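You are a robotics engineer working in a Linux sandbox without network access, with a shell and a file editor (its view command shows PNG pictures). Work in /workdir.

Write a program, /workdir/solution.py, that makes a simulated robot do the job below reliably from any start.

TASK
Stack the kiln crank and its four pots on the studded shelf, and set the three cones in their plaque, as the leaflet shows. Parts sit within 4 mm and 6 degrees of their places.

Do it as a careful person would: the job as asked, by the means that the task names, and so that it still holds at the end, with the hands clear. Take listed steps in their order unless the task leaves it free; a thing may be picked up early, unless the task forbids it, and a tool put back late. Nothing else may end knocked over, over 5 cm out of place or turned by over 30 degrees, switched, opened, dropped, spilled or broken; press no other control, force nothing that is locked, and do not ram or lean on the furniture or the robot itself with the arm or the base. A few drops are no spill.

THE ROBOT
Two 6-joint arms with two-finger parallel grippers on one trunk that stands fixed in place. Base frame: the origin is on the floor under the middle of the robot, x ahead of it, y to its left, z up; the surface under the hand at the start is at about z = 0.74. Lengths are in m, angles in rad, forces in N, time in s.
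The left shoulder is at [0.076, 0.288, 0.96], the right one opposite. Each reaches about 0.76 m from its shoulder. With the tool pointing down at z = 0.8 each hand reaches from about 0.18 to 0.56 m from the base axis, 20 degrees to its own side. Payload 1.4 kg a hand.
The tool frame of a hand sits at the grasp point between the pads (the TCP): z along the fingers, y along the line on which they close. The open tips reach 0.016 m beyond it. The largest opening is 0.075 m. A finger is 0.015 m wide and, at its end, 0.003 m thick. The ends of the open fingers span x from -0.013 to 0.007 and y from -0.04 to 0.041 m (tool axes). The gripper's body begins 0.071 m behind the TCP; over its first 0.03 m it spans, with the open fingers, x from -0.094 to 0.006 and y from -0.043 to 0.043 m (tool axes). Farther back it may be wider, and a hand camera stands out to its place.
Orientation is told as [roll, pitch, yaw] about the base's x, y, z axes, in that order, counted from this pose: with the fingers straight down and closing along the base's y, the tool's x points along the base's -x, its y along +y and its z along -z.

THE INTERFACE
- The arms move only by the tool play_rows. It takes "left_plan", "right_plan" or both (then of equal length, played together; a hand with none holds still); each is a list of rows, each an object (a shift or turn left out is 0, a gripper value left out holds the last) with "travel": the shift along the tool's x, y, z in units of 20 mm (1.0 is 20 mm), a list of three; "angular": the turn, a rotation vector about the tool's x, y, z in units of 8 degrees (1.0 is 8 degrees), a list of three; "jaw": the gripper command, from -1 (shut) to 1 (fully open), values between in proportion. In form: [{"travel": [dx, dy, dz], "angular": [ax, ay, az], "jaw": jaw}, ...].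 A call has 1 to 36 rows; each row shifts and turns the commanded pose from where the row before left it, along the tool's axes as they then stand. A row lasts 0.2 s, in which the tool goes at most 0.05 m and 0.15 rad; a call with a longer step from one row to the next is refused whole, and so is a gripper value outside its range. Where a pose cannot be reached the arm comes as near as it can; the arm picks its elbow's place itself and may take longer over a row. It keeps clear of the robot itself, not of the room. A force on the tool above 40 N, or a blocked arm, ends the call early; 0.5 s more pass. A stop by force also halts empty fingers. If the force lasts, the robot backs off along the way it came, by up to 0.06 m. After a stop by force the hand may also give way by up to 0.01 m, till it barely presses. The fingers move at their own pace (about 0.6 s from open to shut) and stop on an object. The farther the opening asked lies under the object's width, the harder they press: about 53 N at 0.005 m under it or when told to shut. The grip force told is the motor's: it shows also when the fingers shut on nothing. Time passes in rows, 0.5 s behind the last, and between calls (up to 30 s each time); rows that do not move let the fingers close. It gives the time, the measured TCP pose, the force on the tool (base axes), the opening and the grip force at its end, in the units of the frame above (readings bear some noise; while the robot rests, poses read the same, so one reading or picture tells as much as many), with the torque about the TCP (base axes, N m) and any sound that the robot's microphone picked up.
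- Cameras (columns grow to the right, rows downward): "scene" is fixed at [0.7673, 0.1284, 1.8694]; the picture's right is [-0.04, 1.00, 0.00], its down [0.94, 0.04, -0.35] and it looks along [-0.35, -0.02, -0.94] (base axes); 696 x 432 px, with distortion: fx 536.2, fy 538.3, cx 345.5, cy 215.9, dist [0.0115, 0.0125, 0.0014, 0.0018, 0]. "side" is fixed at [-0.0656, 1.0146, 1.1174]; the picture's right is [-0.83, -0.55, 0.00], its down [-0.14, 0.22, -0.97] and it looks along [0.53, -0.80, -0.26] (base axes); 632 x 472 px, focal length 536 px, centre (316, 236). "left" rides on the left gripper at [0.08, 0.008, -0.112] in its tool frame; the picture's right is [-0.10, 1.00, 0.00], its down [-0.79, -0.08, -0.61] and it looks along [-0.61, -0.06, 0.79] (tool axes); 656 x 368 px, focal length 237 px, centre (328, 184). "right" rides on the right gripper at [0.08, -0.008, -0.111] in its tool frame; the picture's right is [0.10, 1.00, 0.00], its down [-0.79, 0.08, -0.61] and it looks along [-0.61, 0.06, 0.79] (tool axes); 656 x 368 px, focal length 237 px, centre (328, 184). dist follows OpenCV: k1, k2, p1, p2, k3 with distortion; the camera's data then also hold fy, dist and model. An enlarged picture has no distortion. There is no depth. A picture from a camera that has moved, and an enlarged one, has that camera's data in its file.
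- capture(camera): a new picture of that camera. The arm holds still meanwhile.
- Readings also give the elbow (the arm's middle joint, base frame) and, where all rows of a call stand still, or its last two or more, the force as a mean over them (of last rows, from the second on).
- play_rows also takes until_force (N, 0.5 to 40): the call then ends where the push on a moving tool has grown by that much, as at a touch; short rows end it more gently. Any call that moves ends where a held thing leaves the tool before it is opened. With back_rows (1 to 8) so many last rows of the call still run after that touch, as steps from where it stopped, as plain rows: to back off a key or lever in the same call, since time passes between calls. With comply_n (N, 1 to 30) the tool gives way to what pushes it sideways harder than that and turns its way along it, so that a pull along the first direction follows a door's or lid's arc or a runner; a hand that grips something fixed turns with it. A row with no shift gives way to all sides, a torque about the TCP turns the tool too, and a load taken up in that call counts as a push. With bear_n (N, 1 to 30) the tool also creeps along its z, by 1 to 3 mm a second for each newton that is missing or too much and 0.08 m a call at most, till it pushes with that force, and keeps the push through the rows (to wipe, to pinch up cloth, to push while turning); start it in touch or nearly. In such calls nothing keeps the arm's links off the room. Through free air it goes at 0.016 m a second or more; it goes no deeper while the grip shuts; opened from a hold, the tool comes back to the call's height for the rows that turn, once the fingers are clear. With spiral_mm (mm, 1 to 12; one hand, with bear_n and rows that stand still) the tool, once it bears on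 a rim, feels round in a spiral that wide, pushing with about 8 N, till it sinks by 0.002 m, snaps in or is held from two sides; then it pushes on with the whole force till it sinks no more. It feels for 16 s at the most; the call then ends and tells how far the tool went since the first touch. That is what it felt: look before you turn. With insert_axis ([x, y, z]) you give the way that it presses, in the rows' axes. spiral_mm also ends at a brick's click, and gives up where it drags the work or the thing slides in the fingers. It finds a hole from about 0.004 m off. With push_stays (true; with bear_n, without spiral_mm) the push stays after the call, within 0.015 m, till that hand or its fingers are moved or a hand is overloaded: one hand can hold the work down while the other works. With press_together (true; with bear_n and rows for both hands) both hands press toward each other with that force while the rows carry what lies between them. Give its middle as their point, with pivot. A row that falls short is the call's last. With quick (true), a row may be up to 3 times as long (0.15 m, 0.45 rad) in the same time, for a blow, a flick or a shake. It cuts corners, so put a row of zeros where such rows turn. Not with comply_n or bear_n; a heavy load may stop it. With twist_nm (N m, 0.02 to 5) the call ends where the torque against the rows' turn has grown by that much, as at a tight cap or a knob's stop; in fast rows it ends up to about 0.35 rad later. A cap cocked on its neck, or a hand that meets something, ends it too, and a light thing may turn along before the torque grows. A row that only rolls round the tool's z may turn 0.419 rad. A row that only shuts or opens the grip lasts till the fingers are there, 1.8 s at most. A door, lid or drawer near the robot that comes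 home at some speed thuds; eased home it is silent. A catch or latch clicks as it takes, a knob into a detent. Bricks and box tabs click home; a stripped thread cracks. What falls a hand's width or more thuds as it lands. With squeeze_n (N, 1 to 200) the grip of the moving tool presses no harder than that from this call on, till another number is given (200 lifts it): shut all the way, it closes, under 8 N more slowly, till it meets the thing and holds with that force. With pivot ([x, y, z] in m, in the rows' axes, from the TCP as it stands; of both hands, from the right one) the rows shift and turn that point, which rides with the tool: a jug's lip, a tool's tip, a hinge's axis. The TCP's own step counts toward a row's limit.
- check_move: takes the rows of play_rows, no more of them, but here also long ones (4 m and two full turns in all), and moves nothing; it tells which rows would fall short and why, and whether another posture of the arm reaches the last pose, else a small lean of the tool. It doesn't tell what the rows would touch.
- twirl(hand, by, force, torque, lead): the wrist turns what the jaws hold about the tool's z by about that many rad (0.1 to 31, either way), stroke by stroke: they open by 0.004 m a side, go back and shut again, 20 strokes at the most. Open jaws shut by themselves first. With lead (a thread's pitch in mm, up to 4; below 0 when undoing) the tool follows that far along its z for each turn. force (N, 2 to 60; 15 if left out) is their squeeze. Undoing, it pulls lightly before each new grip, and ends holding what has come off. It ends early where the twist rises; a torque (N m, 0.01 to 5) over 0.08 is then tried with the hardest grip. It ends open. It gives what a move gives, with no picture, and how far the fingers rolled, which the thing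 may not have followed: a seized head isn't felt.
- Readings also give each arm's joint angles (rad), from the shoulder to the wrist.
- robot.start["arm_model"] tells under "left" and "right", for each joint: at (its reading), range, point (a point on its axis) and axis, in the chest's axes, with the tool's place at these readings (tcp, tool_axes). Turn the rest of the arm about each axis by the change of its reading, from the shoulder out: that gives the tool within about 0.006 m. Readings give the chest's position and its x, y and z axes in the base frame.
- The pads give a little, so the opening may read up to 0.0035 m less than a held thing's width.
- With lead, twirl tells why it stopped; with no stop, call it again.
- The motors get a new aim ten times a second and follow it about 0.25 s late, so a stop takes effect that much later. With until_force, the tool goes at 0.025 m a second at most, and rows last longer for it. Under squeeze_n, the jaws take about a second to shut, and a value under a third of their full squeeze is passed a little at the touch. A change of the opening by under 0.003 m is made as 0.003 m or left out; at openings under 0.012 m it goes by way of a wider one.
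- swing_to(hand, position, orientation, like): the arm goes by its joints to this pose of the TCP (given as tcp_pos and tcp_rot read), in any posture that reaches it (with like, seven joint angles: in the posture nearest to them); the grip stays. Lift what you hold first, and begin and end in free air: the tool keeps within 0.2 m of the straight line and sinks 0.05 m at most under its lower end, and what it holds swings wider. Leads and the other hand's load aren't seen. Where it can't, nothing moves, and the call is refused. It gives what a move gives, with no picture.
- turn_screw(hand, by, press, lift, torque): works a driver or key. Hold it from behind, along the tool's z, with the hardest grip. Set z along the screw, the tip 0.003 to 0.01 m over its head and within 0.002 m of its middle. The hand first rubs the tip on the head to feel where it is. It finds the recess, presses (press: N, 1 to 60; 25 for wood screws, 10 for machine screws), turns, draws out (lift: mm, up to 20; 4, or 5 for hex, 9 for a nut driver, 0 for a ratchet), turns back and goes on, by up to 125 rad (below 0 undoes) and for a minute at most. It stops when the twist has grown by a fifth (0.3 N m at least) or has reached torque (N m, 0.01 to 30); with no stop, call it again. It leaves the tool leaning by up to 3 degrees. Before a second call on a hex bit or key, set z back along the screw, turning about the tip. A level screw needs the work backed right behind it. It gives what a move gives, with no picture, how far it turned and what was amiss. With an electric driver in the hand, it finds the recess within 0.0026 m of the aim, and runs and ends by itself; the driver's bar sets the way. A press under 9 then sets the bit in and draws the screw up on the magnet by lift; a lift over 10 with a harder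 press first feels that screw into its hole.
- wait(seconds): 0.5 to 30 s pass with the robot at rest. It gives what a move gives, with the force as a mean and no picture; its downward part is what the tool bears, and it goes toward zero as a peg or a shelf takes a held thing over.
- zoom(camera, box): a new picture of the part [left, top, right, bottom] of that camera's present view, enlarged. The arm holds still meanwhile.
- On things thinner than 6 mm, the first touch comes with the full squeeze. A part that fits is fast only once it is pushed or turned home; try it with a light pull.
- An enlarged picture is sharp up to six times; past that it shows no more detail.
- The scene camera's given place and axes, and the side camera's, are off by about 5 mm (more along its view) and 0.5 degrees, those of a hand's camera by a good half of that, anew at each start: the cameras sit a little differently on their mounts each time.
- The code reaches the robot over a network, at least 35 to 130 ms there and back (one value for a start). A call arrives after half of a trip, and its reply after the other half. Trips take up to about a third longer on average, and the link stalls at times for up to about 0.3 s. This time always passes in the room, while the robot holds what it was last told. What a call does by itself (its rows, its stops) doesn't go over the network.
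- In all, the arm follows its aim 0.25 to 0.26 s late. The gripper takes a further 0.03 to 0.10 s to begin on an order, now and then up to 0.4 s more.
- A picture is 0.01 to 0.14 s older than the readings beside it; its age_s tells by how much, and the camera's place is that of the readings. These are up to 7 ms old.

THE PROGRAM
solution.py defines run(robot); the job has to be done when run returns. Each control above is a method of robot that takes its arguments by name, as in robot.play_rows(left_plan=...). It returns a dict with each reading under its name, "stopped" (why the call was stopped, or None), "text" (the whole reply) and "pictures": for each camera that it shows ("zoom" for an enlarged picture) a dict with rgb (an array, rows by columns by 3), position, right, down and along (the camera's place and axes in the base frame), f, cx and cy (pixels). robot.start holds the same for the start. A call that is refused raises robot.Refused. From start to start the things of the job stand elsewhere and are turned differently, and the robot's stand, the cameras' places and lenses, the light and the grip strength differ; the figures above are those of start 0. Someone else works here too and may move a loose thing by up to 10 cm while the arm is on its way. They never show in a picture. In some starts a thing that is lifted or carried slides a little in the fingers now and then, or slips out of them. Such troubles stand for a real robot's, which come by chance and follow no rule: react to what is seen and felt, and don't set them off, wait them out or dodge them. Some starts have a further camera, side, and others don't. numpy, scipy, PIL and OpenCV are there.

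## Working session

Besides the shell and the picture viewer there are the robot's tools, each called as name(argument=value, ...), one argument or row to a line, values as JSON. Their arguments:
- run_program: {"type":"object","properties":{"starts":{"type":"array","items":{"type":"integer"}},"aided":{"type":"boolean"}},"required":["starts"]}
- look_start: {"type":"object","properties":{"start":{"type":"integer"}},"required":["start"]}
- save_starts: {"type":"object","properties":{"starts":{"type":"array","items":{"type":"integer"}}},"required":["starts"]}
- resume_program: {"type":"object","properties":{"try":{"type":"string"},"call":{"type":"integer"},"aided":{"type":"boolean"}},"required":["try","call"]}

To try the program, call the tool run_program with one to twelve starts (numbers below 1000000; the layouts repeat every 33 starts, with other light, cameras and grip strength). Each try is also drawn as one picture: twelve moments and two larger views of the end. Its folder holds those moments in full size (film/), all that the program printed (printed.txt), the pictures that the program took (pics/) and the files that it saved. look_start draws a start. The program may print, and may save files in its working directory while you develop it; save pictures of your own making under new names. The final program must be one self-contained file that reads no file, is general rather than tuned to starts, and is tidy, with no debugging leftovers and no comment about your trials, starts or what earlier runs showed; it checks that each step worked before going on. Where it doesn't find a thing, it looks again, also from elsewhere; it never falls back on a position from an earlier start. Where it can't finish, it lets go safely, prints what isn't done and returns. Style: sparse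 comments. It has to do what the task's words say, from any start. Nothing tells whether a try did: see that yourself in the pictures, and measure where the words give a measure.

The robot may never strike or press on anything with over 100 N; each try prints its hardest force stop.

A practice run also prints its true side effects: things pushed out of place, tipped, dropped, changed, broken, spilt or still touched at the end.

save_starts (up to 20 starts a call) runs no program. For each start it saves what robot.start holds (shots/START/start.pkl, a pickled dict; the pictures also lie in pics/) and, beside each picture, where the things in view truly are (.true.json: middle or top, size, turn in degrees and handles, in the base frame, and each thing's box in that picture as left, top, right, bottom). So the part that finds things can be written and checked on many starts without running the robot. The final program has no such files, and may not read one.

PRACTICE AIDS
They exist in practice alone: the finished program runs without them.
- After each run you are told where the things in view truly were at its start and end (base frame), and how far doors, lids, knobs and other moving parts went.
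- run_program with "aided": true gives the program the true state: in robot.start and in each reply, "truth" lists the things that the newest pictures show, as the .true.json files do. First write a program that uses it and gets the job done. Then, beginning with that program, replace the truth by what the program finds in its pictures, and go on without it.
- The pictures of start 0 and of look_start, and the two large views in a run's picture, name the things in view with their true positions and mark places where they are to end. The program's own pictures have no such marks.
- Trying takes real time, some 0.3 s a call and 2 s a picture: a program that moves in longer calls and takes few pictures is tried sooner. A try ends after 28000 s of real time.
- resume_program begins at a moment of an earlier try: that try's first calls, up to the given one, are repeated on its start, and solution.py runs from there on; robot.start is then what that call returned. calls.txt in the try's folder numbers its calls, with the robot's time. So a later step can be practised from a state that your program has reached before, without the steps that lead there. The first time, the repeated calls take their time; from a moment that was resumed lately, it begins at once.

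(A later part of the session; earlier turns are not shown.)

```bash
cd /workdir && cat src/sight.py src/find.py
```

```text
from plan import *
from itertools import permutations

SURE = 0.55
FLOOR = doubt_of(0.0004, 0.0003, 0.004, 0.004)
SOCKET = 0.005
SOCKETS = {'rack': [(x, 0.002, SOCKET) for x in (-0.036, 0, 0.036)], 'plaque': [(x, 0.002, SOCKET) for x in (-0.028, 0, 0.028)]}
FLIPS = {'rack': (0, 0, 0), 'plaque': (0, 0, 0), **dict.fromkeys(CONES, (0, -0.004, 0))}
UPRIGHT, FLAT, OVER = (0.0, np.eye(3)), rx(math.pi / 2), rx(math.pi)
RESTS = {
    'setter': [UPRIGHT],
    'plaque': [UPRIGHT, (0.015, FLAT), (0.015, FLAT.T), (0.0153, OVER)],
    **{k: [UPRIGHT, (SHAPES[k].radius, FLAT)] for k in PILLARS},
    **{k: [UPRIGHT, (SHAPES[k].radius, FLAT), (SHAPES[k].height, OVER)] for k in POTS},
    **dict.fromkeys(CONES, [UPRIGHT, (0.0043, rx(-math.pi / 2 - 0.04))]),
}


def zoom_box(lens, middle, times):
    """The box of an enlarged picture round a pixel."""
    size = lens[2]
    half = size / times / 2
    middle = np.clip(middle, half, size - half)
    return [int(round(v)) for v in np.r_[middle - half, middle + half]]


def pixels_in(lens, eye, pts):
    c = (pts - eye.p) @ eye.R
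    return lens[1] + lens[0] * c[..., :2] / np.maximum(c[..., 2:], 1e-3)


def grip_twists(arm):
    """Shifts along and turns about the tool's axes, as twists of the held body."""
    p, R = arm.tool()
    return np.block([[R, np.cross(R.T, arm.held.p - p).T], [np.zeros((3, 3)), R]])


class Sight:
    """Keeps the room's bodies and the arms' faults in step with the cameras."""

    def __init__(self, robot):
        self.robot, self.scene = robot, robot.start['pictures']['scene']
        self.eye = eye_of(self.scene)
        self.room = Room(find_corner(View(self.scene, self.eye)))
        self.suspects, self.lost = set(), []

    def picture(self, camera, box=None):
        if box is None:
            return self.robot.capture(camera=camera)['pictures'][camera]
        return self.robot.zoom(camera=camera, box=box)['pictures']['zoom']

    def mosaic(self):
        """The table in the scene camera, pieced together from enlarged pictures."""
        lens, area = lens_of(self.scene), self.room.area + [-0.03, 0.03]
        spots = spots_in(area, 0.02)
        uv = pixels_in(lens, self.eye, np.vstack([lifted(spots, TABLE), lifted(spots, TABLE + 0.09)]))
        uv = uv[((uv > 0) & (uv < lens[2])).all(1)]
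        times = float(np.clip((self.eye.p[2] - TABLE) / lens[0] / 0.0009, 1.5, 6))
        low, span, tile = uv.min(0), np.ptp(uv, axis=0), lens[2] / times * 0.9
        f, centre = lens[0] * times, (lens[1] - low) * times
        rgb = np.zeros((int(span[1] * times), int(span[0] * times), 3), np.uint8)
        for cell in np.unique((uv - low) // tile, axis=0):
            part = self.picture('scene', zoom_box(lens, low + (cell + 0.5) * tile, times))
            k = f / part['f']
            M = np.c_[k * np.eye(2), centre - 0.5 - k * (np.array([part['cx'], part['cy']]) - 0.5)]
            cv2.warpAffine(np.ascontiguousarray(part['rgb'][:, :, :3]), M, rgb.shape[1::-1], rgb, cv2.INTER_LINEAR,
                           cv2.BORDER_TRANSPARENT)
        return View({'rgb': rgb, 'f': f, 'cx': centre[0], 'cy': centre[1]}, self.eye)

    def survey(self):
        """The first map, from the scene camera."""
        view = self.mosaic()
        for kinds, least in ((('shelf', 'setter'), 0.35), (COUNTS, SURE)):
            self.room.bodies = []
            self.scan(view, kinds, least)
            loose = {b: spread_of(standing_doubt(b, 0.02, 0.05)) for b in self.room.bodies}
            Fit([view], self.room.bodies, loose, spread_of(doubt_of(0.002, 0.012, 0.008, 0.002))).settle()
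        self.room.furnish(find_corner(view), np.zeros(3))

    def missing(self):
        counts = {**COUNTS, **dict.fromkeys(CONES, 1)}
        return {kind: n - len(self.room.all(kind)) for kind, n in counts.items() if n > len(self.room.all(kind))}

    def admit(self, body):
        body.doubt = standing_doubt(body, 0.002, 0.03)
        self.room.bodies.append(body)

    def lose(self, body):
        self.room.bodies.remove(body)
        self.suspects.discard(body)
        self.lost.append(body.p)

    def overview(self):
        """The scene camera's view, lined up with the map; marks the bodies that it doesn't show."""
        view, bodies = self.mosaic(), self.room.bodies
        fit = Fit([view], bodies, {b: spread_of(b.doubt) for b in bodies}, spread_of(doubt_of(0.002, 0.004, 0.003, 0.002)))
        fit.settle()
        for body in bodies:
            share, count = fit.support([body])
            if share < 0.25 and count > 20:
                self.suspects.add(body)
        return fit

    def scan_fallen(self, view, blockers):
        """Adds the missing bodies that a view shows in any way that they can rest, on the table or on the stack."""
        room = self.room
        levels = [(TABLE, room.area)] + [(b.p[2] + top, b.p[:2, None] + [-r, r]) for kind, top, r in
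                                         (('shelf', SHELF_TOP, 0.15), ('setter', PLATE, 0.06)) for b in room.all(kind)]
        for kind in set(self.missing()) - {'shelf', 'rack'}:
            found = [f for z, area in levels for height, R in RESTS[kind]
                     for f in search(view, kind, area, room.bodies + list(blockers), 1, Body(kind, SHAPES[kind], (z + height) * UP, R))]
            score, body = max(found, key=lambda f: f[0], default=(0, None))
            if score > SURE:
                self.admit(body)

    def scan(self, view, kinds, least=SURE, blockers=()):
        """Adds the missing bodies of these kinds that a view shows."""
        room = self.room
        for kind in kinds:
            count = self.missing().get(kind, 0)
            if count and kind not in CONES:
                for score, body in search(view, kind, room.area, room.bodies + list(blockers), count)[:count]:
                    if score > least:
                        self.admit(body)
        if room.one('rack') and set(kinds) & set(self.missing()) & set(CONES) or 'rack' in kinds and room.one('rack'):
            self.scan_cones(view, room.one('rack'), blockers)

    def scan_cones(self, view, rack, blockers):
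        """Tells the cones in the rack by colour, and which way round they stand."""
        room, kinds, options = self.room, [k for k in CONES if k in self.missing()], []
        for turn in (0, math.pi) if kinds else ():
            holder = rack.copy(R=rack.R @ rz(turn))
            free = [p for p in holder.at(SOCKETS['rack']) if all(np.linalg.norm(p - b.p) > 0.015 for b in room.all(*CONES))]
            order = max(permutations(free, min(len(kinds), len(free))),
                        key=lambda ps: sum(likeness(view, k, p + PROBES[k]).mean() for k, p in zip(kinds, ps)))
            cones = [Body(k, SHAPES[k], p, holder.R) for k, p in zip(kinds, order)]
            scores = [judge(view, b, room.bodies + cones + list(blockers), 0.003, 0.1) for b in cones]
            options.append((sum(scores), holder.R, [b for b, score in zip(cones, scores) if score > 0.4]))
        if options:
            _, R, cones = max(options, key=lambda o: o[0])
            rack.R = R if len(cones) > 1 else rack.R
            for body in cones:
                self.admit(body)

    def find_mount(self, arm):
        """Learns how the hand camera sits from the fingers' edges."""
        eye = Eye(*arm.lens_pose())
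        view = View(self.picture(arm.hand, zoom_box(arm.lens, arm.lens[1], 2)), eye)
        eye.p = eye.p + UP
        root = np.diag(SIZES[PART['mount']])
        fit = Fit([view], [Body('fingers', make_finger_edges(arm.width), UP)], {}, root, gap=2)
        fit.sweep(eye, grid((0.01, 0.001), (0.007, 0.001), (0.01, 0.001), 0, 0, 0), 4)
        if fit.settle((6, 5, 4, 3, 2, 2)).support()[0] < 0.4:
            return False
        arm.learn(np.eye(len(arm.x))[PART['mount']], root, fit.twist(eye), fit.covariance(eye))
        return True

    def look(self, arm, focus=None, target=None, slip=(0.0005, 0.01)):
        """Corrects the arm, what it holds and the bodies in view from its camera; with a focus, also enlarged."""
        eye, root, J = arm.expect()
        arm.carry()
        views = [View(self.picture(arm.hand), eye)]
        gripper = Body('gripper', make_gripper(arm.width), *arm.tool())
        bodies = [b for b in self.room.bodies if np.linalg.norm(b.p - eye.p) < 0.55]
        loose, riders = {b: spread_of(b.doubt) for b in bodies}, [gripper]
        if arm.held is not None:
            shift, turn = slip
            loose[arm.held] = grip_twists(arm) * [shift, 0.0004, shift, 0.004 + 0.2 * turn, turn, 0.004 + 0.2 * turn]
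            riders.append(arm.held)
        fit = Fit(views, bodies, loose, root, [gripper], riders, gap=3)
        blur = np.linalg.norm(root[3:], axis=1).max()
        if blur > 0.015:
            fit.sweep(eye, grid(0, 0, 0, *[(0.12, 0.02)] * 3), 6)
            fit.sweep(eye, grid(*[(0.024, 0.012)] * 2, (0.012, 0.012), *[(0.04, 0.02)] * 3), 5)
        if blur > 0.006:
            fit.sweep(eye, grid(*[(0.006, 0.006)] * 3, *[(0.03, 0.01)] * 3), 3)
        fit.settle((6, 5, 4, 3, 2))
        for body in bodies:
            if body is not arm.held and (body.kind == 'rack' or body is target) and body.kind in FLIPS and body.lean < 0.1:
                fit.leap(body, np.r_[body.R @ FLIPS[body.kind], math.pi * UP][None])
        if target is not None:
            turn = (0.3, min(0.1, 0.0015 / target.shape.radius)) if target.doubt[5] else 0
            fit.leap(target, grid((0.012, 0.0012), (0.012, 0.0012), 0, 0, 0, turn))
        if arm.held is not None:
            fit.leap(arm.held, grid((0.015, 0.0015), 0, (0.015, 0.0015), 0, (0.36, 0.03), 0) @ grip_twists(arm).T)
        if focus is not None:
            uv = pixels_in(arm.lens, eye, np.array(focus))
            times = float(np.clip((arm.lens[2] / (np.ptp(uv, axis=0) + 16)).min(), 1.6, 4))
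            views.append(View(self.picture(arm.hand, zoom_box(arm.lens, (uv.min(0) + uv.max(0)) / 2, times)), eye))
            fit.trace()
            fit.settle((6, 4, 3, 2))
        share, count = fit.support([b for b in bodies if b is not arm.held])
        if share < 0.5 if count >= 60 else arm.held is None:
            fit.undo()
            return None
        arm.learn(J, root, fit.twist(eye), fit.covariance(eye))
        if arm.held is not None:
            arm.hold(arm.held)
        for body in bodies:
            share, count = fit.support([body])
            if share > 0.55 and count > 15:
                self.suspects.discard(body)
                body.doubt = np.maximum(np.sqrt(np.diag(fit.covariance(body))), FLOOR) * (body.doubt > 0)
            elif share < 0.35 and count > 30 and np.linalg.norm(body.p - eye.p) < 0.4:
                self.suspects.add(body)
        return fit

    def vantages(self, arm, spots, weights):
        """Postures from which the hand camera sees most of these points, best first, with what each one sees."""
        az, r, z, tilt, roll = (a.ravel() for a in np.meshgrid(
            np.arange(-1.4, 1.5, 0.2), (0.16, 0.23, 0.3, 0.38, 0.46), (0.88, 0.94, 1.01), (-0.3, 0.0, 0.3), (-0.9, 0.0, 0.9)))
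        R = rz(az) @ ry(-tilt) @ rz(roll) @ R0
        p = arm_root(arm.hand) * [1, 1, 0] + np.c_[r * np.cos(az), r * np.sin(az), z]
        q = arm.rough_joints(p, R)
        usable = within(q, 0.1) & (q[:, 2] > BEND + 0.4)
        p, R, q = p[usable], R[usable], q[usable]
        at, axes = arm.lens_pose()
        c = (spots - (p + R @ at)[:, None]) @ (R @ axes)
        uv = arm.lens[1] + arm.lens[0] * c[..., :2] / np.maximum(c[..., 2:], 1e-3)
        far = np.linalg.norm(c, axis=2)
        seen = ((uv > 25) & (uv < arm.lens[2] - 25)).all(2) * np.clip((0.55 - far) / 0.25, 0, 1)
        found, blocks = [], [b for b in self.room.bodies if b.p[2] > TABLE + 0.01]
        best = np.argsort(-seen @ weights)[:120]
        best = best[self.room.sweep_gaps(arm, q[best], OPEN, None)[1] > 0.018][:25] if len(best) else best
        for k in best:
            gripper = Body('gripper', make_gripper(arm.width), p[k], R[k])
            found.append((q[k], seen[k] * ~hidden(Eye(p[k] + R[k] @ at, R[k] @ axes), spots, blocks + [gripper])))
        return sorted(found, key=lambda f: -f[1] @ weights)
from vision import *

# Log red/green, log blue/green and log green, all against the table's: middles and spreads.
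TINTS = {
    'shelf': ((0.28, -0.26, 0.25), (0.06, 0.07, 0.3)),
    'setter': ((0.41, -0.49, 0.1), (0.06, 0.09, 0.35)),
    'plaque': ((0.33, -0.38, 0.1), (0.06, 0.08, 0.35)),
    'rack': ((0.35, -0.43, 0.15), (0.06, 0.09, 0.35)),
    'blue': ((0.14, -0.09, 0.15), (0.05, 0.05, 0.3)),
    'green': ((0.19, -0.29, 0.1), (0.05, 0.07, 0.35)),
    'pink': ((0.33, -0.18, 0.15), (0.06, 0.06, 0.35)),
    'yellow': ((0.3, -0.46, 0.05), (0.06, 0.1, 0.4)),
    'short': ((0.3, -0.33, -0.65), (0.07, 0.11, 0.55)),
    'tall': ((0.74, -0.87, -0.8), (0.13, 0.3, 0.55)),
    'red': ((1.15, -0.65, -1.1), (0.3, 0.25, 0.7)),
    'teal': ((-0.55, -0.3, -0.7), (0.35, 0.2, 0.7)),
    'purple': ((0.7, 0.25, -1.1), (0.3, 0.25, 0.7)),
}
COUNTS = {'shelf': 1, 'setter': 3, 'rack': 1, 'plaque': 1, 'pink': 1, 'green': 1, 'yellow': 1, 'blue': 1, 'tall': 3,
          'short': 6}
BENCH = np.array([0.42, 1.08])
POTS, PILLARS, CONES = ('blue', 'pink', 'green', 'yellow'), ('tall', 'short'), ('red', 'teal', 'purple')
PERIODS = {'shelf': 2 * math.pi, 'rack': 2 * math.pi, 'plaque': 2 * math.pi, 'setter': 2 * math.pi / 3,
           **dict.fromkeys(CONES, 2 * math.pi / 3)}
PROBES = {
    'shelf': lifted(np.vstack([[0, 0], oblong(0.09, 0.103, (0, -0.022)), polygon(0.09, 8, 0, (0, -0.022))]), 0.016),
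    'setter': lifted(np.vstack([[0, 0]] + [polygon(r, 3, THIRDS[0]) for r in (0.04, 0.058, 0.083)]
                               + [polygon(0.022, 3, -THIRDS[0])]), PLATE),
    'plaque': lifted(np.vstack([oblong(0.014, 0.009), oblong(0.04, 0.01)]), 0.0153),
    'rack': lifted(np.vstack([oblong(0.018, 0.015), oblong(0.05, 0.015), oblong(0.05, 0.005)]), 0.0156),
    'blue': lifted(polygon(0.0248, 12), 0.056),
    'pink': lifted(polygon(0.0258, 12), 0.03),
    'green': lifted(polygon(0.0258, 12), 0.03),
    'yellow': lifted(polygon(0.0235, 12), 0.038),
    'tall': np.vstack([lifted(polygon(0.008, 3, 20 * z), z) for z in (0.008, 0.035, 0.066)] + [[0, 0, 0.085]]),
    'short': np.vstack([lifted(polygon(0.008, 3, 30 * z), z) for z in (0.008, 0.022, 0.036)] + [[0, 0, 0.055]]),
    **dict.fromkeys(CONES, np.outer([0.02, 0.028, 0.036, 0.044, 0.052], UP)),
}


def likeness(view, kind, pts):
    """How much the picture has the colour of this kind at these points."""
    uv = view.project(pts)
    tint = lookup(view.tint(), uv)
    far = sum(((tint[..., k] - middle) / spread) ** 2 for k, (middle, spread) in enumerate(zip(*TINTS[kind])))
    return np.exp(-0.35 * far) * view.inside(uv, 0)


def spots_in(area, step):
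    xs, ys = (np.arange(a, b, step) for a, b in area)
    return np.stack(np.meshgrid(xs, ys, indexing='ij'), -1).reshape(-1, 2)


def find_corner(view):
    """The table's near right corner, from where its blue begins and ends."""
    step = 0.002
    xs, ys = np.arange(0.05, 0.8, step), np.arange(-0.7, 1.0, step)
    uv = view.project(np.stack(np.broadcast_arrays(xs[:, None], ys[None], TABLE), -1))
    tint = lookup(view.tint(), uv)
    top = np.where(view.inside(uv, 0), np.clip((tint[..., 1] - tint[..., 0] + 0.3) / 0.15, 0, 1), np.nan)

    def rises(field):
        change = np.nan_to_num(field[8:] - field[:-8]).mean(1)
        return np.convolve(change, np.hanning(9), 'same')

    near = xs[4 + rises(top[xs < 0.5][:, (ys > -0.3) & (ys < 0.7)]).argmax()]
    across, width = rises(top[(xs > near) & (xs < near + BENCH[0])].T), round(BENCH[1] / step)
    return np.array([near, ys[4 + (across[:-width] - across[width:]).argmax()]])


def proposals(view, kind, area, rest, count):
    """The likeliest places and turns by colour alone; rest is the part's pose on a level at the origin."""
    period = PERIODS.get(kind, 0) if rest.R[2, 2] > 0.9 else 2 * math.pi
    probes, size = rest.at(PROBES[kind]), SHAPES[kind].radius
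    step = 0.0025 if size < 0.04 else 0.005
    spots = lifted(spots_in(area, step), 0.0)
    if period:
        hub = probes.mean(0) * UP + lifted(polygon(0.012, 4), 0.0) * (size > 0.04)
        spots = spots[likeness(view, kind, spots[:, None] + hub).max(1) > 0.2]
    yaws = np.arange(0, period, 0.13) if period else [0.0]
    scores = np.array([likeness(view, kind, spots[:, None] + probes @ rz(a).T).mean(1) for a in yaws])
    best, turn, found = scores.max(0), scores.argmax(0), []
    while len(found) < count and len(best) and best.max() > 0.25:
        k = best.argmax()
        found.append(rest.copy(spots[k] + rz(yaws[turn[k]]) @ rest.p, rz(yaws[turn[k]]) @ rest.R))
        best[np.linalg.norm(spots - spots[k], axis=1) < max(0.6 * size, 0.012)] = 0
    return found


def standing_doubt(body, shift, turn):
    """The doubt of a body that rests on a level; an upright round one has no turn."""
    return doubt_of(shift, turn=turn * (body.kind in PERIODS or body.lean > 0.4))


def judge(view, body, others, span=0.008, swing=0.12):
    """Fits a body that rests on a level to one view; returns how well its edges and colour agree."""
    pixel = np.linalg.norm(body.p - view.eye.p) / view.f
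    view = view.around(body.at(body.shape.corners), 12 + 1.5 * span / pixel)
    if view is None:
        return 0.0
    doubt = standing_doubt(body, 0.01, 0.05 + swing)
    fit = Fit([view], [body], {body: spread_of(doubt)}, spread_of(doubt_of()), others, gap=max(2.0, 0.002 / pixel, 0.04 * body.shape.radius / pixel))
    if not fit.traces:
        return 0.0
    step = max(0.0015, pixel)
    turn = (swing, min(0.12, step / body.shape.radius)) if doubt[5] else 0
    fit.sweep(body, grid((span, step), (span, step), 0, 0, 0, turn), min(step / pixel, 6))
    share, count = fit.settle((5, 3, 2)).support()
    tint = np.sort(likeness(view, body.kind, body.at(PROBES[body.kind])))
    return share * count / (count + 4) * min(1.0, 0.3 + 1.4 * tint[len(tint) // 4:].mean())


def overlap(a, b):
    """Whether two bodies would stand in each other."""
    def enters(one, other):
        pts = other.local(one.at(np.vstack([PROBES[one.kind], [0, 0, 0.005]])))
        return min(s.depth(pts).min() for s in other.shape.solids) < -0.002

    return enters(a, b) or enters(b, a)


def search(view, kind, area, others, count=1, rest=None):
    """Sightings of a kind in an area, best first, as (score, body)."""
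    rest = rest or Body(kind, SHAPES[kind], TABLE * UP)
    found = []
    for body in proposals(view, kind, area, rest, 2 * count + 4):
        if any(overlap(body, b) for b in others if b.kind in PROBES):
            continue
        options = [body]
        if kind in ('shelf', 'rack', 'plaque') or rest.R[2, 2] < 0.9:
            middle = body.at((0, -0.0222 * (kind == 'shelf'), body.shape.height / 2))
            for a in (1, 2, 3) if kind == 'shelf' else (2,):
                turn = rz(a * math.pi / 2)
                options.append(body.copy(middle + turn @ (body.p - middle), turn @ body.R))
        span = 0.018 if kind == 'shelf' else 0.008
        found.append(max(((judge(view, b, others, span), b) for b in options), key=lambda f: f[0]))
    kept = []
    for score, body in sorted(found, key=lambda f: -f[0]):
        if not any(overlap(body, b) for b in others + [b for _, b in kept] if b.kind in PROBES):
            kept.append((score, body))
    return kept
```

```bash
cd /workdir && cat src/job.py
```

```text
from sight import *

GUIDES = {'tall': 0.0082, 'short': 0.0084, 'setter': 0.0204, **dict.fromkeys(CONES, 0.0103)}
LEVELS = (('blue', 'tall', 0.07), ('pink', 'short', 0.04), ('green', 'short', 0.04))
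PLAQUE_AT = (0, -0.1025, SHELF_TOP)


def sits(body, goal, slack):
    """Whether a body stands in a place."""
    off = body.p - goal.p
    turn = wrap(body.yaw - goal.yaw, PERIODS[body.kind]) if body.kind in PERIODS else 0
    return math.hypot(*off[:2]) < slack and abs(off[2]) < 0.002 and body.lean < 0.08 and abs(turn) < 25 * slack


def toward(p, ideal, reach):
    """A point moved a little toward where it would ideally be."""
    off = (ideal - p) * [1, 1, 0]
    return np.r_[(p + off * min(1, reach / (np.linalg.norm(off) + 1e-9)))[:2], ideal[2]]


def leaflet(room, skip):
    """The leaflet's places up to its first unfinished step, each with the part that fills it or None."""
    shelf, steps = room.one('shelf'), []

    def slack(body):
        over = [b for b in room.bodies if b not in skip and b.p[2] > body.p[2] + 0.003]
        return 0.01 if any(math.dist(b.p[:2], body.p[:2]) < 0.035 for b in over) else body.slack

    def step(kind, places, R):
        goals = [Body(kind, SHAPES[kind], p, R) for p in places]
        parts = [next((b for b in room.all(kind) if b not in skip and sits(b, g, slack(b))), None) for g in goals]
        steps.extend(zip(goals, parts))
        return all(parts) and parts

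    studs = sorted(STUDS, key=lambda s: -shelf.at(s)[0])
    z, hub, pegs = SHELF_TOP, shelf.p, shelf.at(studs)
    for pot, pillar, height in LEVELS:
        if not step(pot, [toward((hub + shelf.p) / 2, shelf.at(z * UP), 0)], shelf.R):
            return steps
        pillars = step(pillar, [toward(p, shelf.at(s + z * UP), 0.0004) for p, s in zip(pegs, studs)], shelf.R)
        if not pillars:
            return steps
        z, pegs = z + height, np.array([b.at(height * UP) for b in pillars])
        turn = sum(np.cross(s, shelf.local(p))[2] for p, s in zip(pegs, studs)) / (3 * RING ** 2)
        setter = step('setter', [toward(pegs.mean(0), shelf.at(z * UP), 0)], shelf.R @ rz(turn))
        if not setter:
            return steps
        z, hub = z + PLATE, setter[0].p
    if step('yellow', [toward((hub + shelf.p) / 2, shelf.at(z * UP), 0)], shelf.R):
        for plaque in step('plaque', [shelf.at(PLAQUE_AT)], shelf.R) or ():
            for kind, at in zip(CONES, SOCKETS['plaque']):
                step(kind, [plaque.at(at)], plaque.R)
    return steps


class Job:
    def __init__(self, robot):
        self.sight = Sight(robot)
        self.room = self.sight.room
        self.arms = [Arm(robot, hand) for hand in SIDE]
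        self.robot, self.busy, self.move = robot, self.arms[0], None
        self.rests, self.shunned, self.placed = {}, [], []

    def other(self, arm):
        return self.arms[arm is self.arms[0]]

    def park(self, arm):
        """Takes an arm aside, out of the scene camera's way."""
        if arm not in self.rests:
            eye = self.sight.eye.p
            rays = lifted(spots_in(self.room.area, 0.03), TABLE) - eye
            rays /= np.linalg.norm(rays, axis=1)[:, None]

            def shade(q):
                balls = arm.balls(q[None], OPEN)[1][0, 2 * len(PADS) - 3:]
                off = balls[:, :3] - eye
                near = (off ** 2).sum(1) - (rays @ off.T) ** 2 < (balls[:, 3] + 0.015) ** 2
                return near.any(1).mean() + 0.015 * np.linalg.norm(q - arm.q) + 0.1 * arm.pose(q)[0][0]

            self.rests[arm] = sorted((q for q in arm.havens() if q[0] * SIDE[arm.hand] > 0.3), key=shade)
        for q in self.rests[arm]:
            if np.abs(q - arm.q).max() < 0.06:
                return
            clear = self.room.sweep_gaps(arm, [q], arm.width, None)[1][0] > 0.019
            path = clear and self.room.route(arm, q, self.other(arm), arm.width)
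            if path:
                return arm.follow(path)
        raise Trouble(f'the {arm.hand} arm has no way out')

    def go(self, arm, q, width=None):
        """Brings an arm to a posture, and its empty fingers to an opening."""
        self.park(self.other(arm))
        self.busy = arm
        if width is not None and width < arm.width - 0.002:
            arm.grip(width)
        path = self.room.route(arm, q, self.other(arm), arm.width)
        if path is None:
            raise Trouble(f'the {arm.hand} arm has no free way')
        arm.follow(path)
        if width is not None and width > arm.width + 0.002:
            arm.grip(width)

    def peer(self, arm, spots, weights):
        """Looks at points from a good place; returns the fit and how well each point was seen."""
        for q, seen in self.sight.vantages(arm, spots, weights)[:6]:
            self.park(self.other(arm))
            path = self.room.route(arm, q, self.other(arm), arm.width)
            if path:
                self.busy = arm
                arm.follow(path)
                return self.sight.look(arm), seen
        return None, np.zeros(len(spots))

    def begin(self):
        """Maps the table and lets each arm find itself in that map."""
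        sight, room = self.sight, self.room
        for arm in self.arms[::-1]:
            self.park(arm)
        sight.survey()
        spots = lifted(spots_in(room.area, 0.03), TABLE + 0.02)
        unseen = np.ones(len(spots))
        for arm in self.arms:
            if not sight.find_mount(arm):
                print('fingers not found', arm.hand)
            good = 0
            for _ in range(7):
                known = np.exp(-(cdist(spots, [b.p for b in room.bodies] + [[9, 9, 9]]) / 0.06) ** 2).sum(1)
                fit, seen = self.peer(arm, spots, unseen * (0.3 + np.minimum(known, 2)))
                unseen *= 1 - (0.8 if fit else 0.4) * seen
                if fit:
                    sight.scan(fit.views[0], list(sight.missing()), blockers=fit.riders)
                    good += 1
                if good == 3:
                    break
            else:
                raise Trouble(f'the {arm.hand} camera shows nothing known')
        room.furnish(room.corner, np.mean([arm.x[PART['base']][:3] for arm in self.arms], 0))

    def review(self):
        """Looks for what is missing, and for what is not where it was."""
        sight, room = self.sight, self.room
        spots = lifted(spots_in(room.area, 0.025), TABLE + 0.02)
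        unseen = np.ones(len(spots))
        for attempt in range(12):
            if not sight.suspects and not sight.missing():
                sight.lost = []
                return
            suspects = list(sight.suspects)
            if attempt == 0:
                fit = sight.look(self.busy)
            elif attempt == 1:
                for arm in (self.busy, self.other(self.busy)):
                    self.park(arm)
                fit = sight.overview()
            else:
                hints = [b.p + 0.02 * UP for b in suspects]
                pts = np.vstack([spots] + hints)
                near = np.exp(-(cdist(spots, hints + sight.lost + [[9, 9, 9]]) / 0.12) ** 2).sum(1)
                weights = np.r_[unseen * (0.05 + near), [40] * len(hints)]
                arm = max((a for a in self.arms if a.held is None),
                          key=lambda a: weights @ np.exp(-(cdist(pts, [arm_root(a.hand)])[:, 0] / 0.4) ** 2))
                fit, seen = self.peer(arm, pts, weights)
                unseen *= 1 - 0.8 * seen[:len(spots)]
            if fit:
                for body in suspects:
                    share, count = fit.support([body])
                    if body in sight.suspects and count > 15 and share < 0.4:
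                        sight.lose(body)
                sight.scan(fit.views[0], list(sight.missing()), blockers=fit.riders)
                sight.scan_fallen(fit.views[0], fit.riders)

    def check(self, arm, focus, target=None, **options):
        """A close look that has to agree with the map."""
        fit = self.sight.look(arm, focus, target, **options) or self.sight.look(arm, focus, target, **options)
        if fit is None:
            raise Trouble(f'the {arm.hand} camera does not show what was expected')
        for body in self.sight.suspects:
            if np.linalg.norm(body.p - arm.tool()[0]) < 0.1 + body.shape.radius:
                raise Trouble(f'the {body.kind} is not where it was')
        return fit

    def pick(self, move):
        take, body, planned = move.take, move.body, move.body.copy()
        arm, grasp, up = take.arm, take.grasp, rise_for(body) * UP
        p, R = take.tool_at(body)
        self.go(arm, arm.joints(p + up, R), grasp.openings[0])

        def sight_on():
            body.doubt = standing_doubt(body, 0.002, 0.03)
            self.check(arm, body.at(body.shape.corners), body)
            if np.linalg.norm(body.p - planned.p) > 0.005 or np.linalg.norm(log(body.R @ planned.R.T)) > 0.2:
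                raise Trouble(f'the {body.kind} has shifted')
            return take.tool_at(body)

        p, R = sight_on()
        arm.shift(p + 0.7 * up, R)
        arm.settle(p + 0.7 * up, R, 0.002, 0.005)
        arm.shift(p + 0.005 * UP, R)
        p, R = sight_on()
        arm.settle(p, R, 0.0012, 0.0012)
        arm.grip(0, grasp.squeeze)
        if abs(arm.width - grasp.width + 0.001) > 0.004:
            found = arm.width
            arm.grip(grasp.openings[0])
            raise Trouble(f'the fingers closed to {found:.3f} m on the {body.kind}')
        arm.hold(body)
        arm.centre(rz(take.spin) @ grasp.point, rz(take.spin) @ grasp.poses[1][1][:, 1])
        arm.shift(arm.tool()[0] + up, R, gain=1)
        self.check(arm, body.at(body.shape.corners), slip=(0.0007, 0.03))

    def place(self, give, seat):
        arm, body, load = give.arm, give.arm.held, give.arm.load
        guide = GUIDES.get(body.kind, 0.0) * (seat().p[2] > TABLE + 0.001)

        def over(height):
            goal = seat()
            return arm.tool_for(goal.p + height * UP, goal.R @ rz(give.spin))

        def sight_on(**options):
            self.check(arm, np.vstack([b.at(body.shape.corners) for b in (body, seat())]), **options)
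            if np.linalg.norm(arm.load[0] - load[0]) > 0.005 or np.linalg.norm(log(arm.load[1] @ load[1].T)) > 0.1:
                raise Trouble(f'the {body.kind} has slid in the fingers')

        self.go(arm, arm.joints(*over(RISE)))
        sight_on(slip=(0.001, 0.03))
        for attempt in range(4):
            arm.shift(*over(guide + 0.009))
            sight_on()
            arm.settle(*over(guide + 0.003), 0.001, 0.0015, arm.load[0])
            loaded = arm.droop
            arm.shift(*over(0.0), pace=0.15, gain=0)
            arm.droop = arm.bare_droop
            arm.shift(*over(-0.002), pace=0.15, gain=0)
            off = body.p - seat().p
            if off[2] < 0.002 and (guide or math.hypot(*off[:2]) < 0.0015 + 0.0004 * attempt):
                break
            arm.droop = loaded
        else:
            raise Trouble(f'the {body.kind} does not go home')
        goal = seat()
        arm.grip(give.grasp.openings[1])
        arm.held = None
        body.p[2], body.R = goal.p[2], rz(body.yaw)
        body.doubt = standing_doubt(body, 0.0015, 0.02)
        self.placed.append(body)
        body.slack = 0.005 if guide else min(0.002 + 0.0004 * self.placed.count(body), 0.0035)
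        p, R = arm.tool()
        arm.shift(p + RISE * UP, R)
        self.check(arm, body.at(body.shape.corners), body)

    def steps(self):
        return leaflet(self.room, [a.held for a in self.arms])

    def deliver(self, arm, index):
        """Sets the held part in its place in the leaflet, or else on the table to be taken anew."""
        body, move, goal = arm.held, self.move, self.steps()[index][0]
        grasp = move.take.grasp.as_held(arm.load)

        def seat():
            now = self.steps()
            if len(now) <= index:
                raise Trouble('the stack has come apart')
            return now[index][0]

        def options():
            if move.goal.p[2] > TABLE + 0.001 and goal.kind == body.kind and move.setbacks < 3:
                yield seat
            for spot in free_spots(self.room, body, lambda spots: 3 * np.linalg.norm(spots - near, axis=1)):
                yield lambda: spot

        near = move.goal.p if move.goal.p[2] < TABLE + 0.001 else move.origin
        for option in options():
            for give in stances(self.room, arm, option(), [grasp], RISE, [body], True, 0.0).values():
                return self.place(give, option)
        raise Trouble(f'there is no place for the {body.kind}')

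    def advance(self):
        """Takes or sets one part toward the leaflet's next open place; returns False when there is none."""
        if self.room.one('shelf') is None:
            raise Trouble('the shelf was not found')
        steps = self.steps()
        index = next((k for k, (_, part) in enumerate(steps) if part is None), None)
        if index is None:
            return False
        for arm in self.arms:
            if arm.held is not None:
                self.deliver(arm, index)
                return True
        goal, seated = steps[index][0], [part for _, part in steps if part is not None]
        for part in seated:
            part.slack = max(part.slack, 0.0035)
        bodies = [b for b in self.room.all(goal.kind) if b not in seated]
        if not bodies:
            raise Trouble(f'no {goal.kind} was found')
        self.move = plan_move(self.room, self.arms, bodies, goal, self.shunned)
        if self.move is None:
            raise Trouble(f'no arm can bring the {goal.kind} to its place')
        self.pick(self.move)
        return True

    def recover(self):
        """After a setback: finds out what the hands hold, and lifts the busy one clear."""
        reply = self.robot.wait(seconds=1.5)
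        for arm in self.arms:
            arm.read(reply)
            if arm.held is not None and arm.width < EMPTY:
                self.sight.lose(arm.held)
                arm.held, arm.droop = None, arm.bare_droop
        if self.move is not None:
            self.move.setbacks += 1
            self.shunned = self.shunned[-3:] + [(self.move.body, self.move.take)]
        arm = self.busy
        p, R = arm.tool()
        for height in (0.08, 0.06, 0.04, 0.025) if p[2] < TABLE + 0.26 else ():
            path = arm.rough_joints(p + np.linspace(0, height, 7)[:, None] * UP, R)
            if within(path, 0.02).all():
                gaps = self.room.sweep_gaps(arm, path, arm.width, self.other(arm))[1]
                if gaps.min() > min(gaps[0] - 0.002, 0.002):
                    return arm.shift(p + height * UP, R)


def run(robot):
    job = Job(robot)
    job.begin()
    setbacks = 0
    for _ in range(90):
        try:
            job.review()
            if not job.advance():
                break
        except Trouble as trouble:
            print('Setback:', trouble)
            setbacks += 1
            if setbacks > 8:
                break
            job.recover()
    for arm in job.arms:
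        job.park(arm)
```

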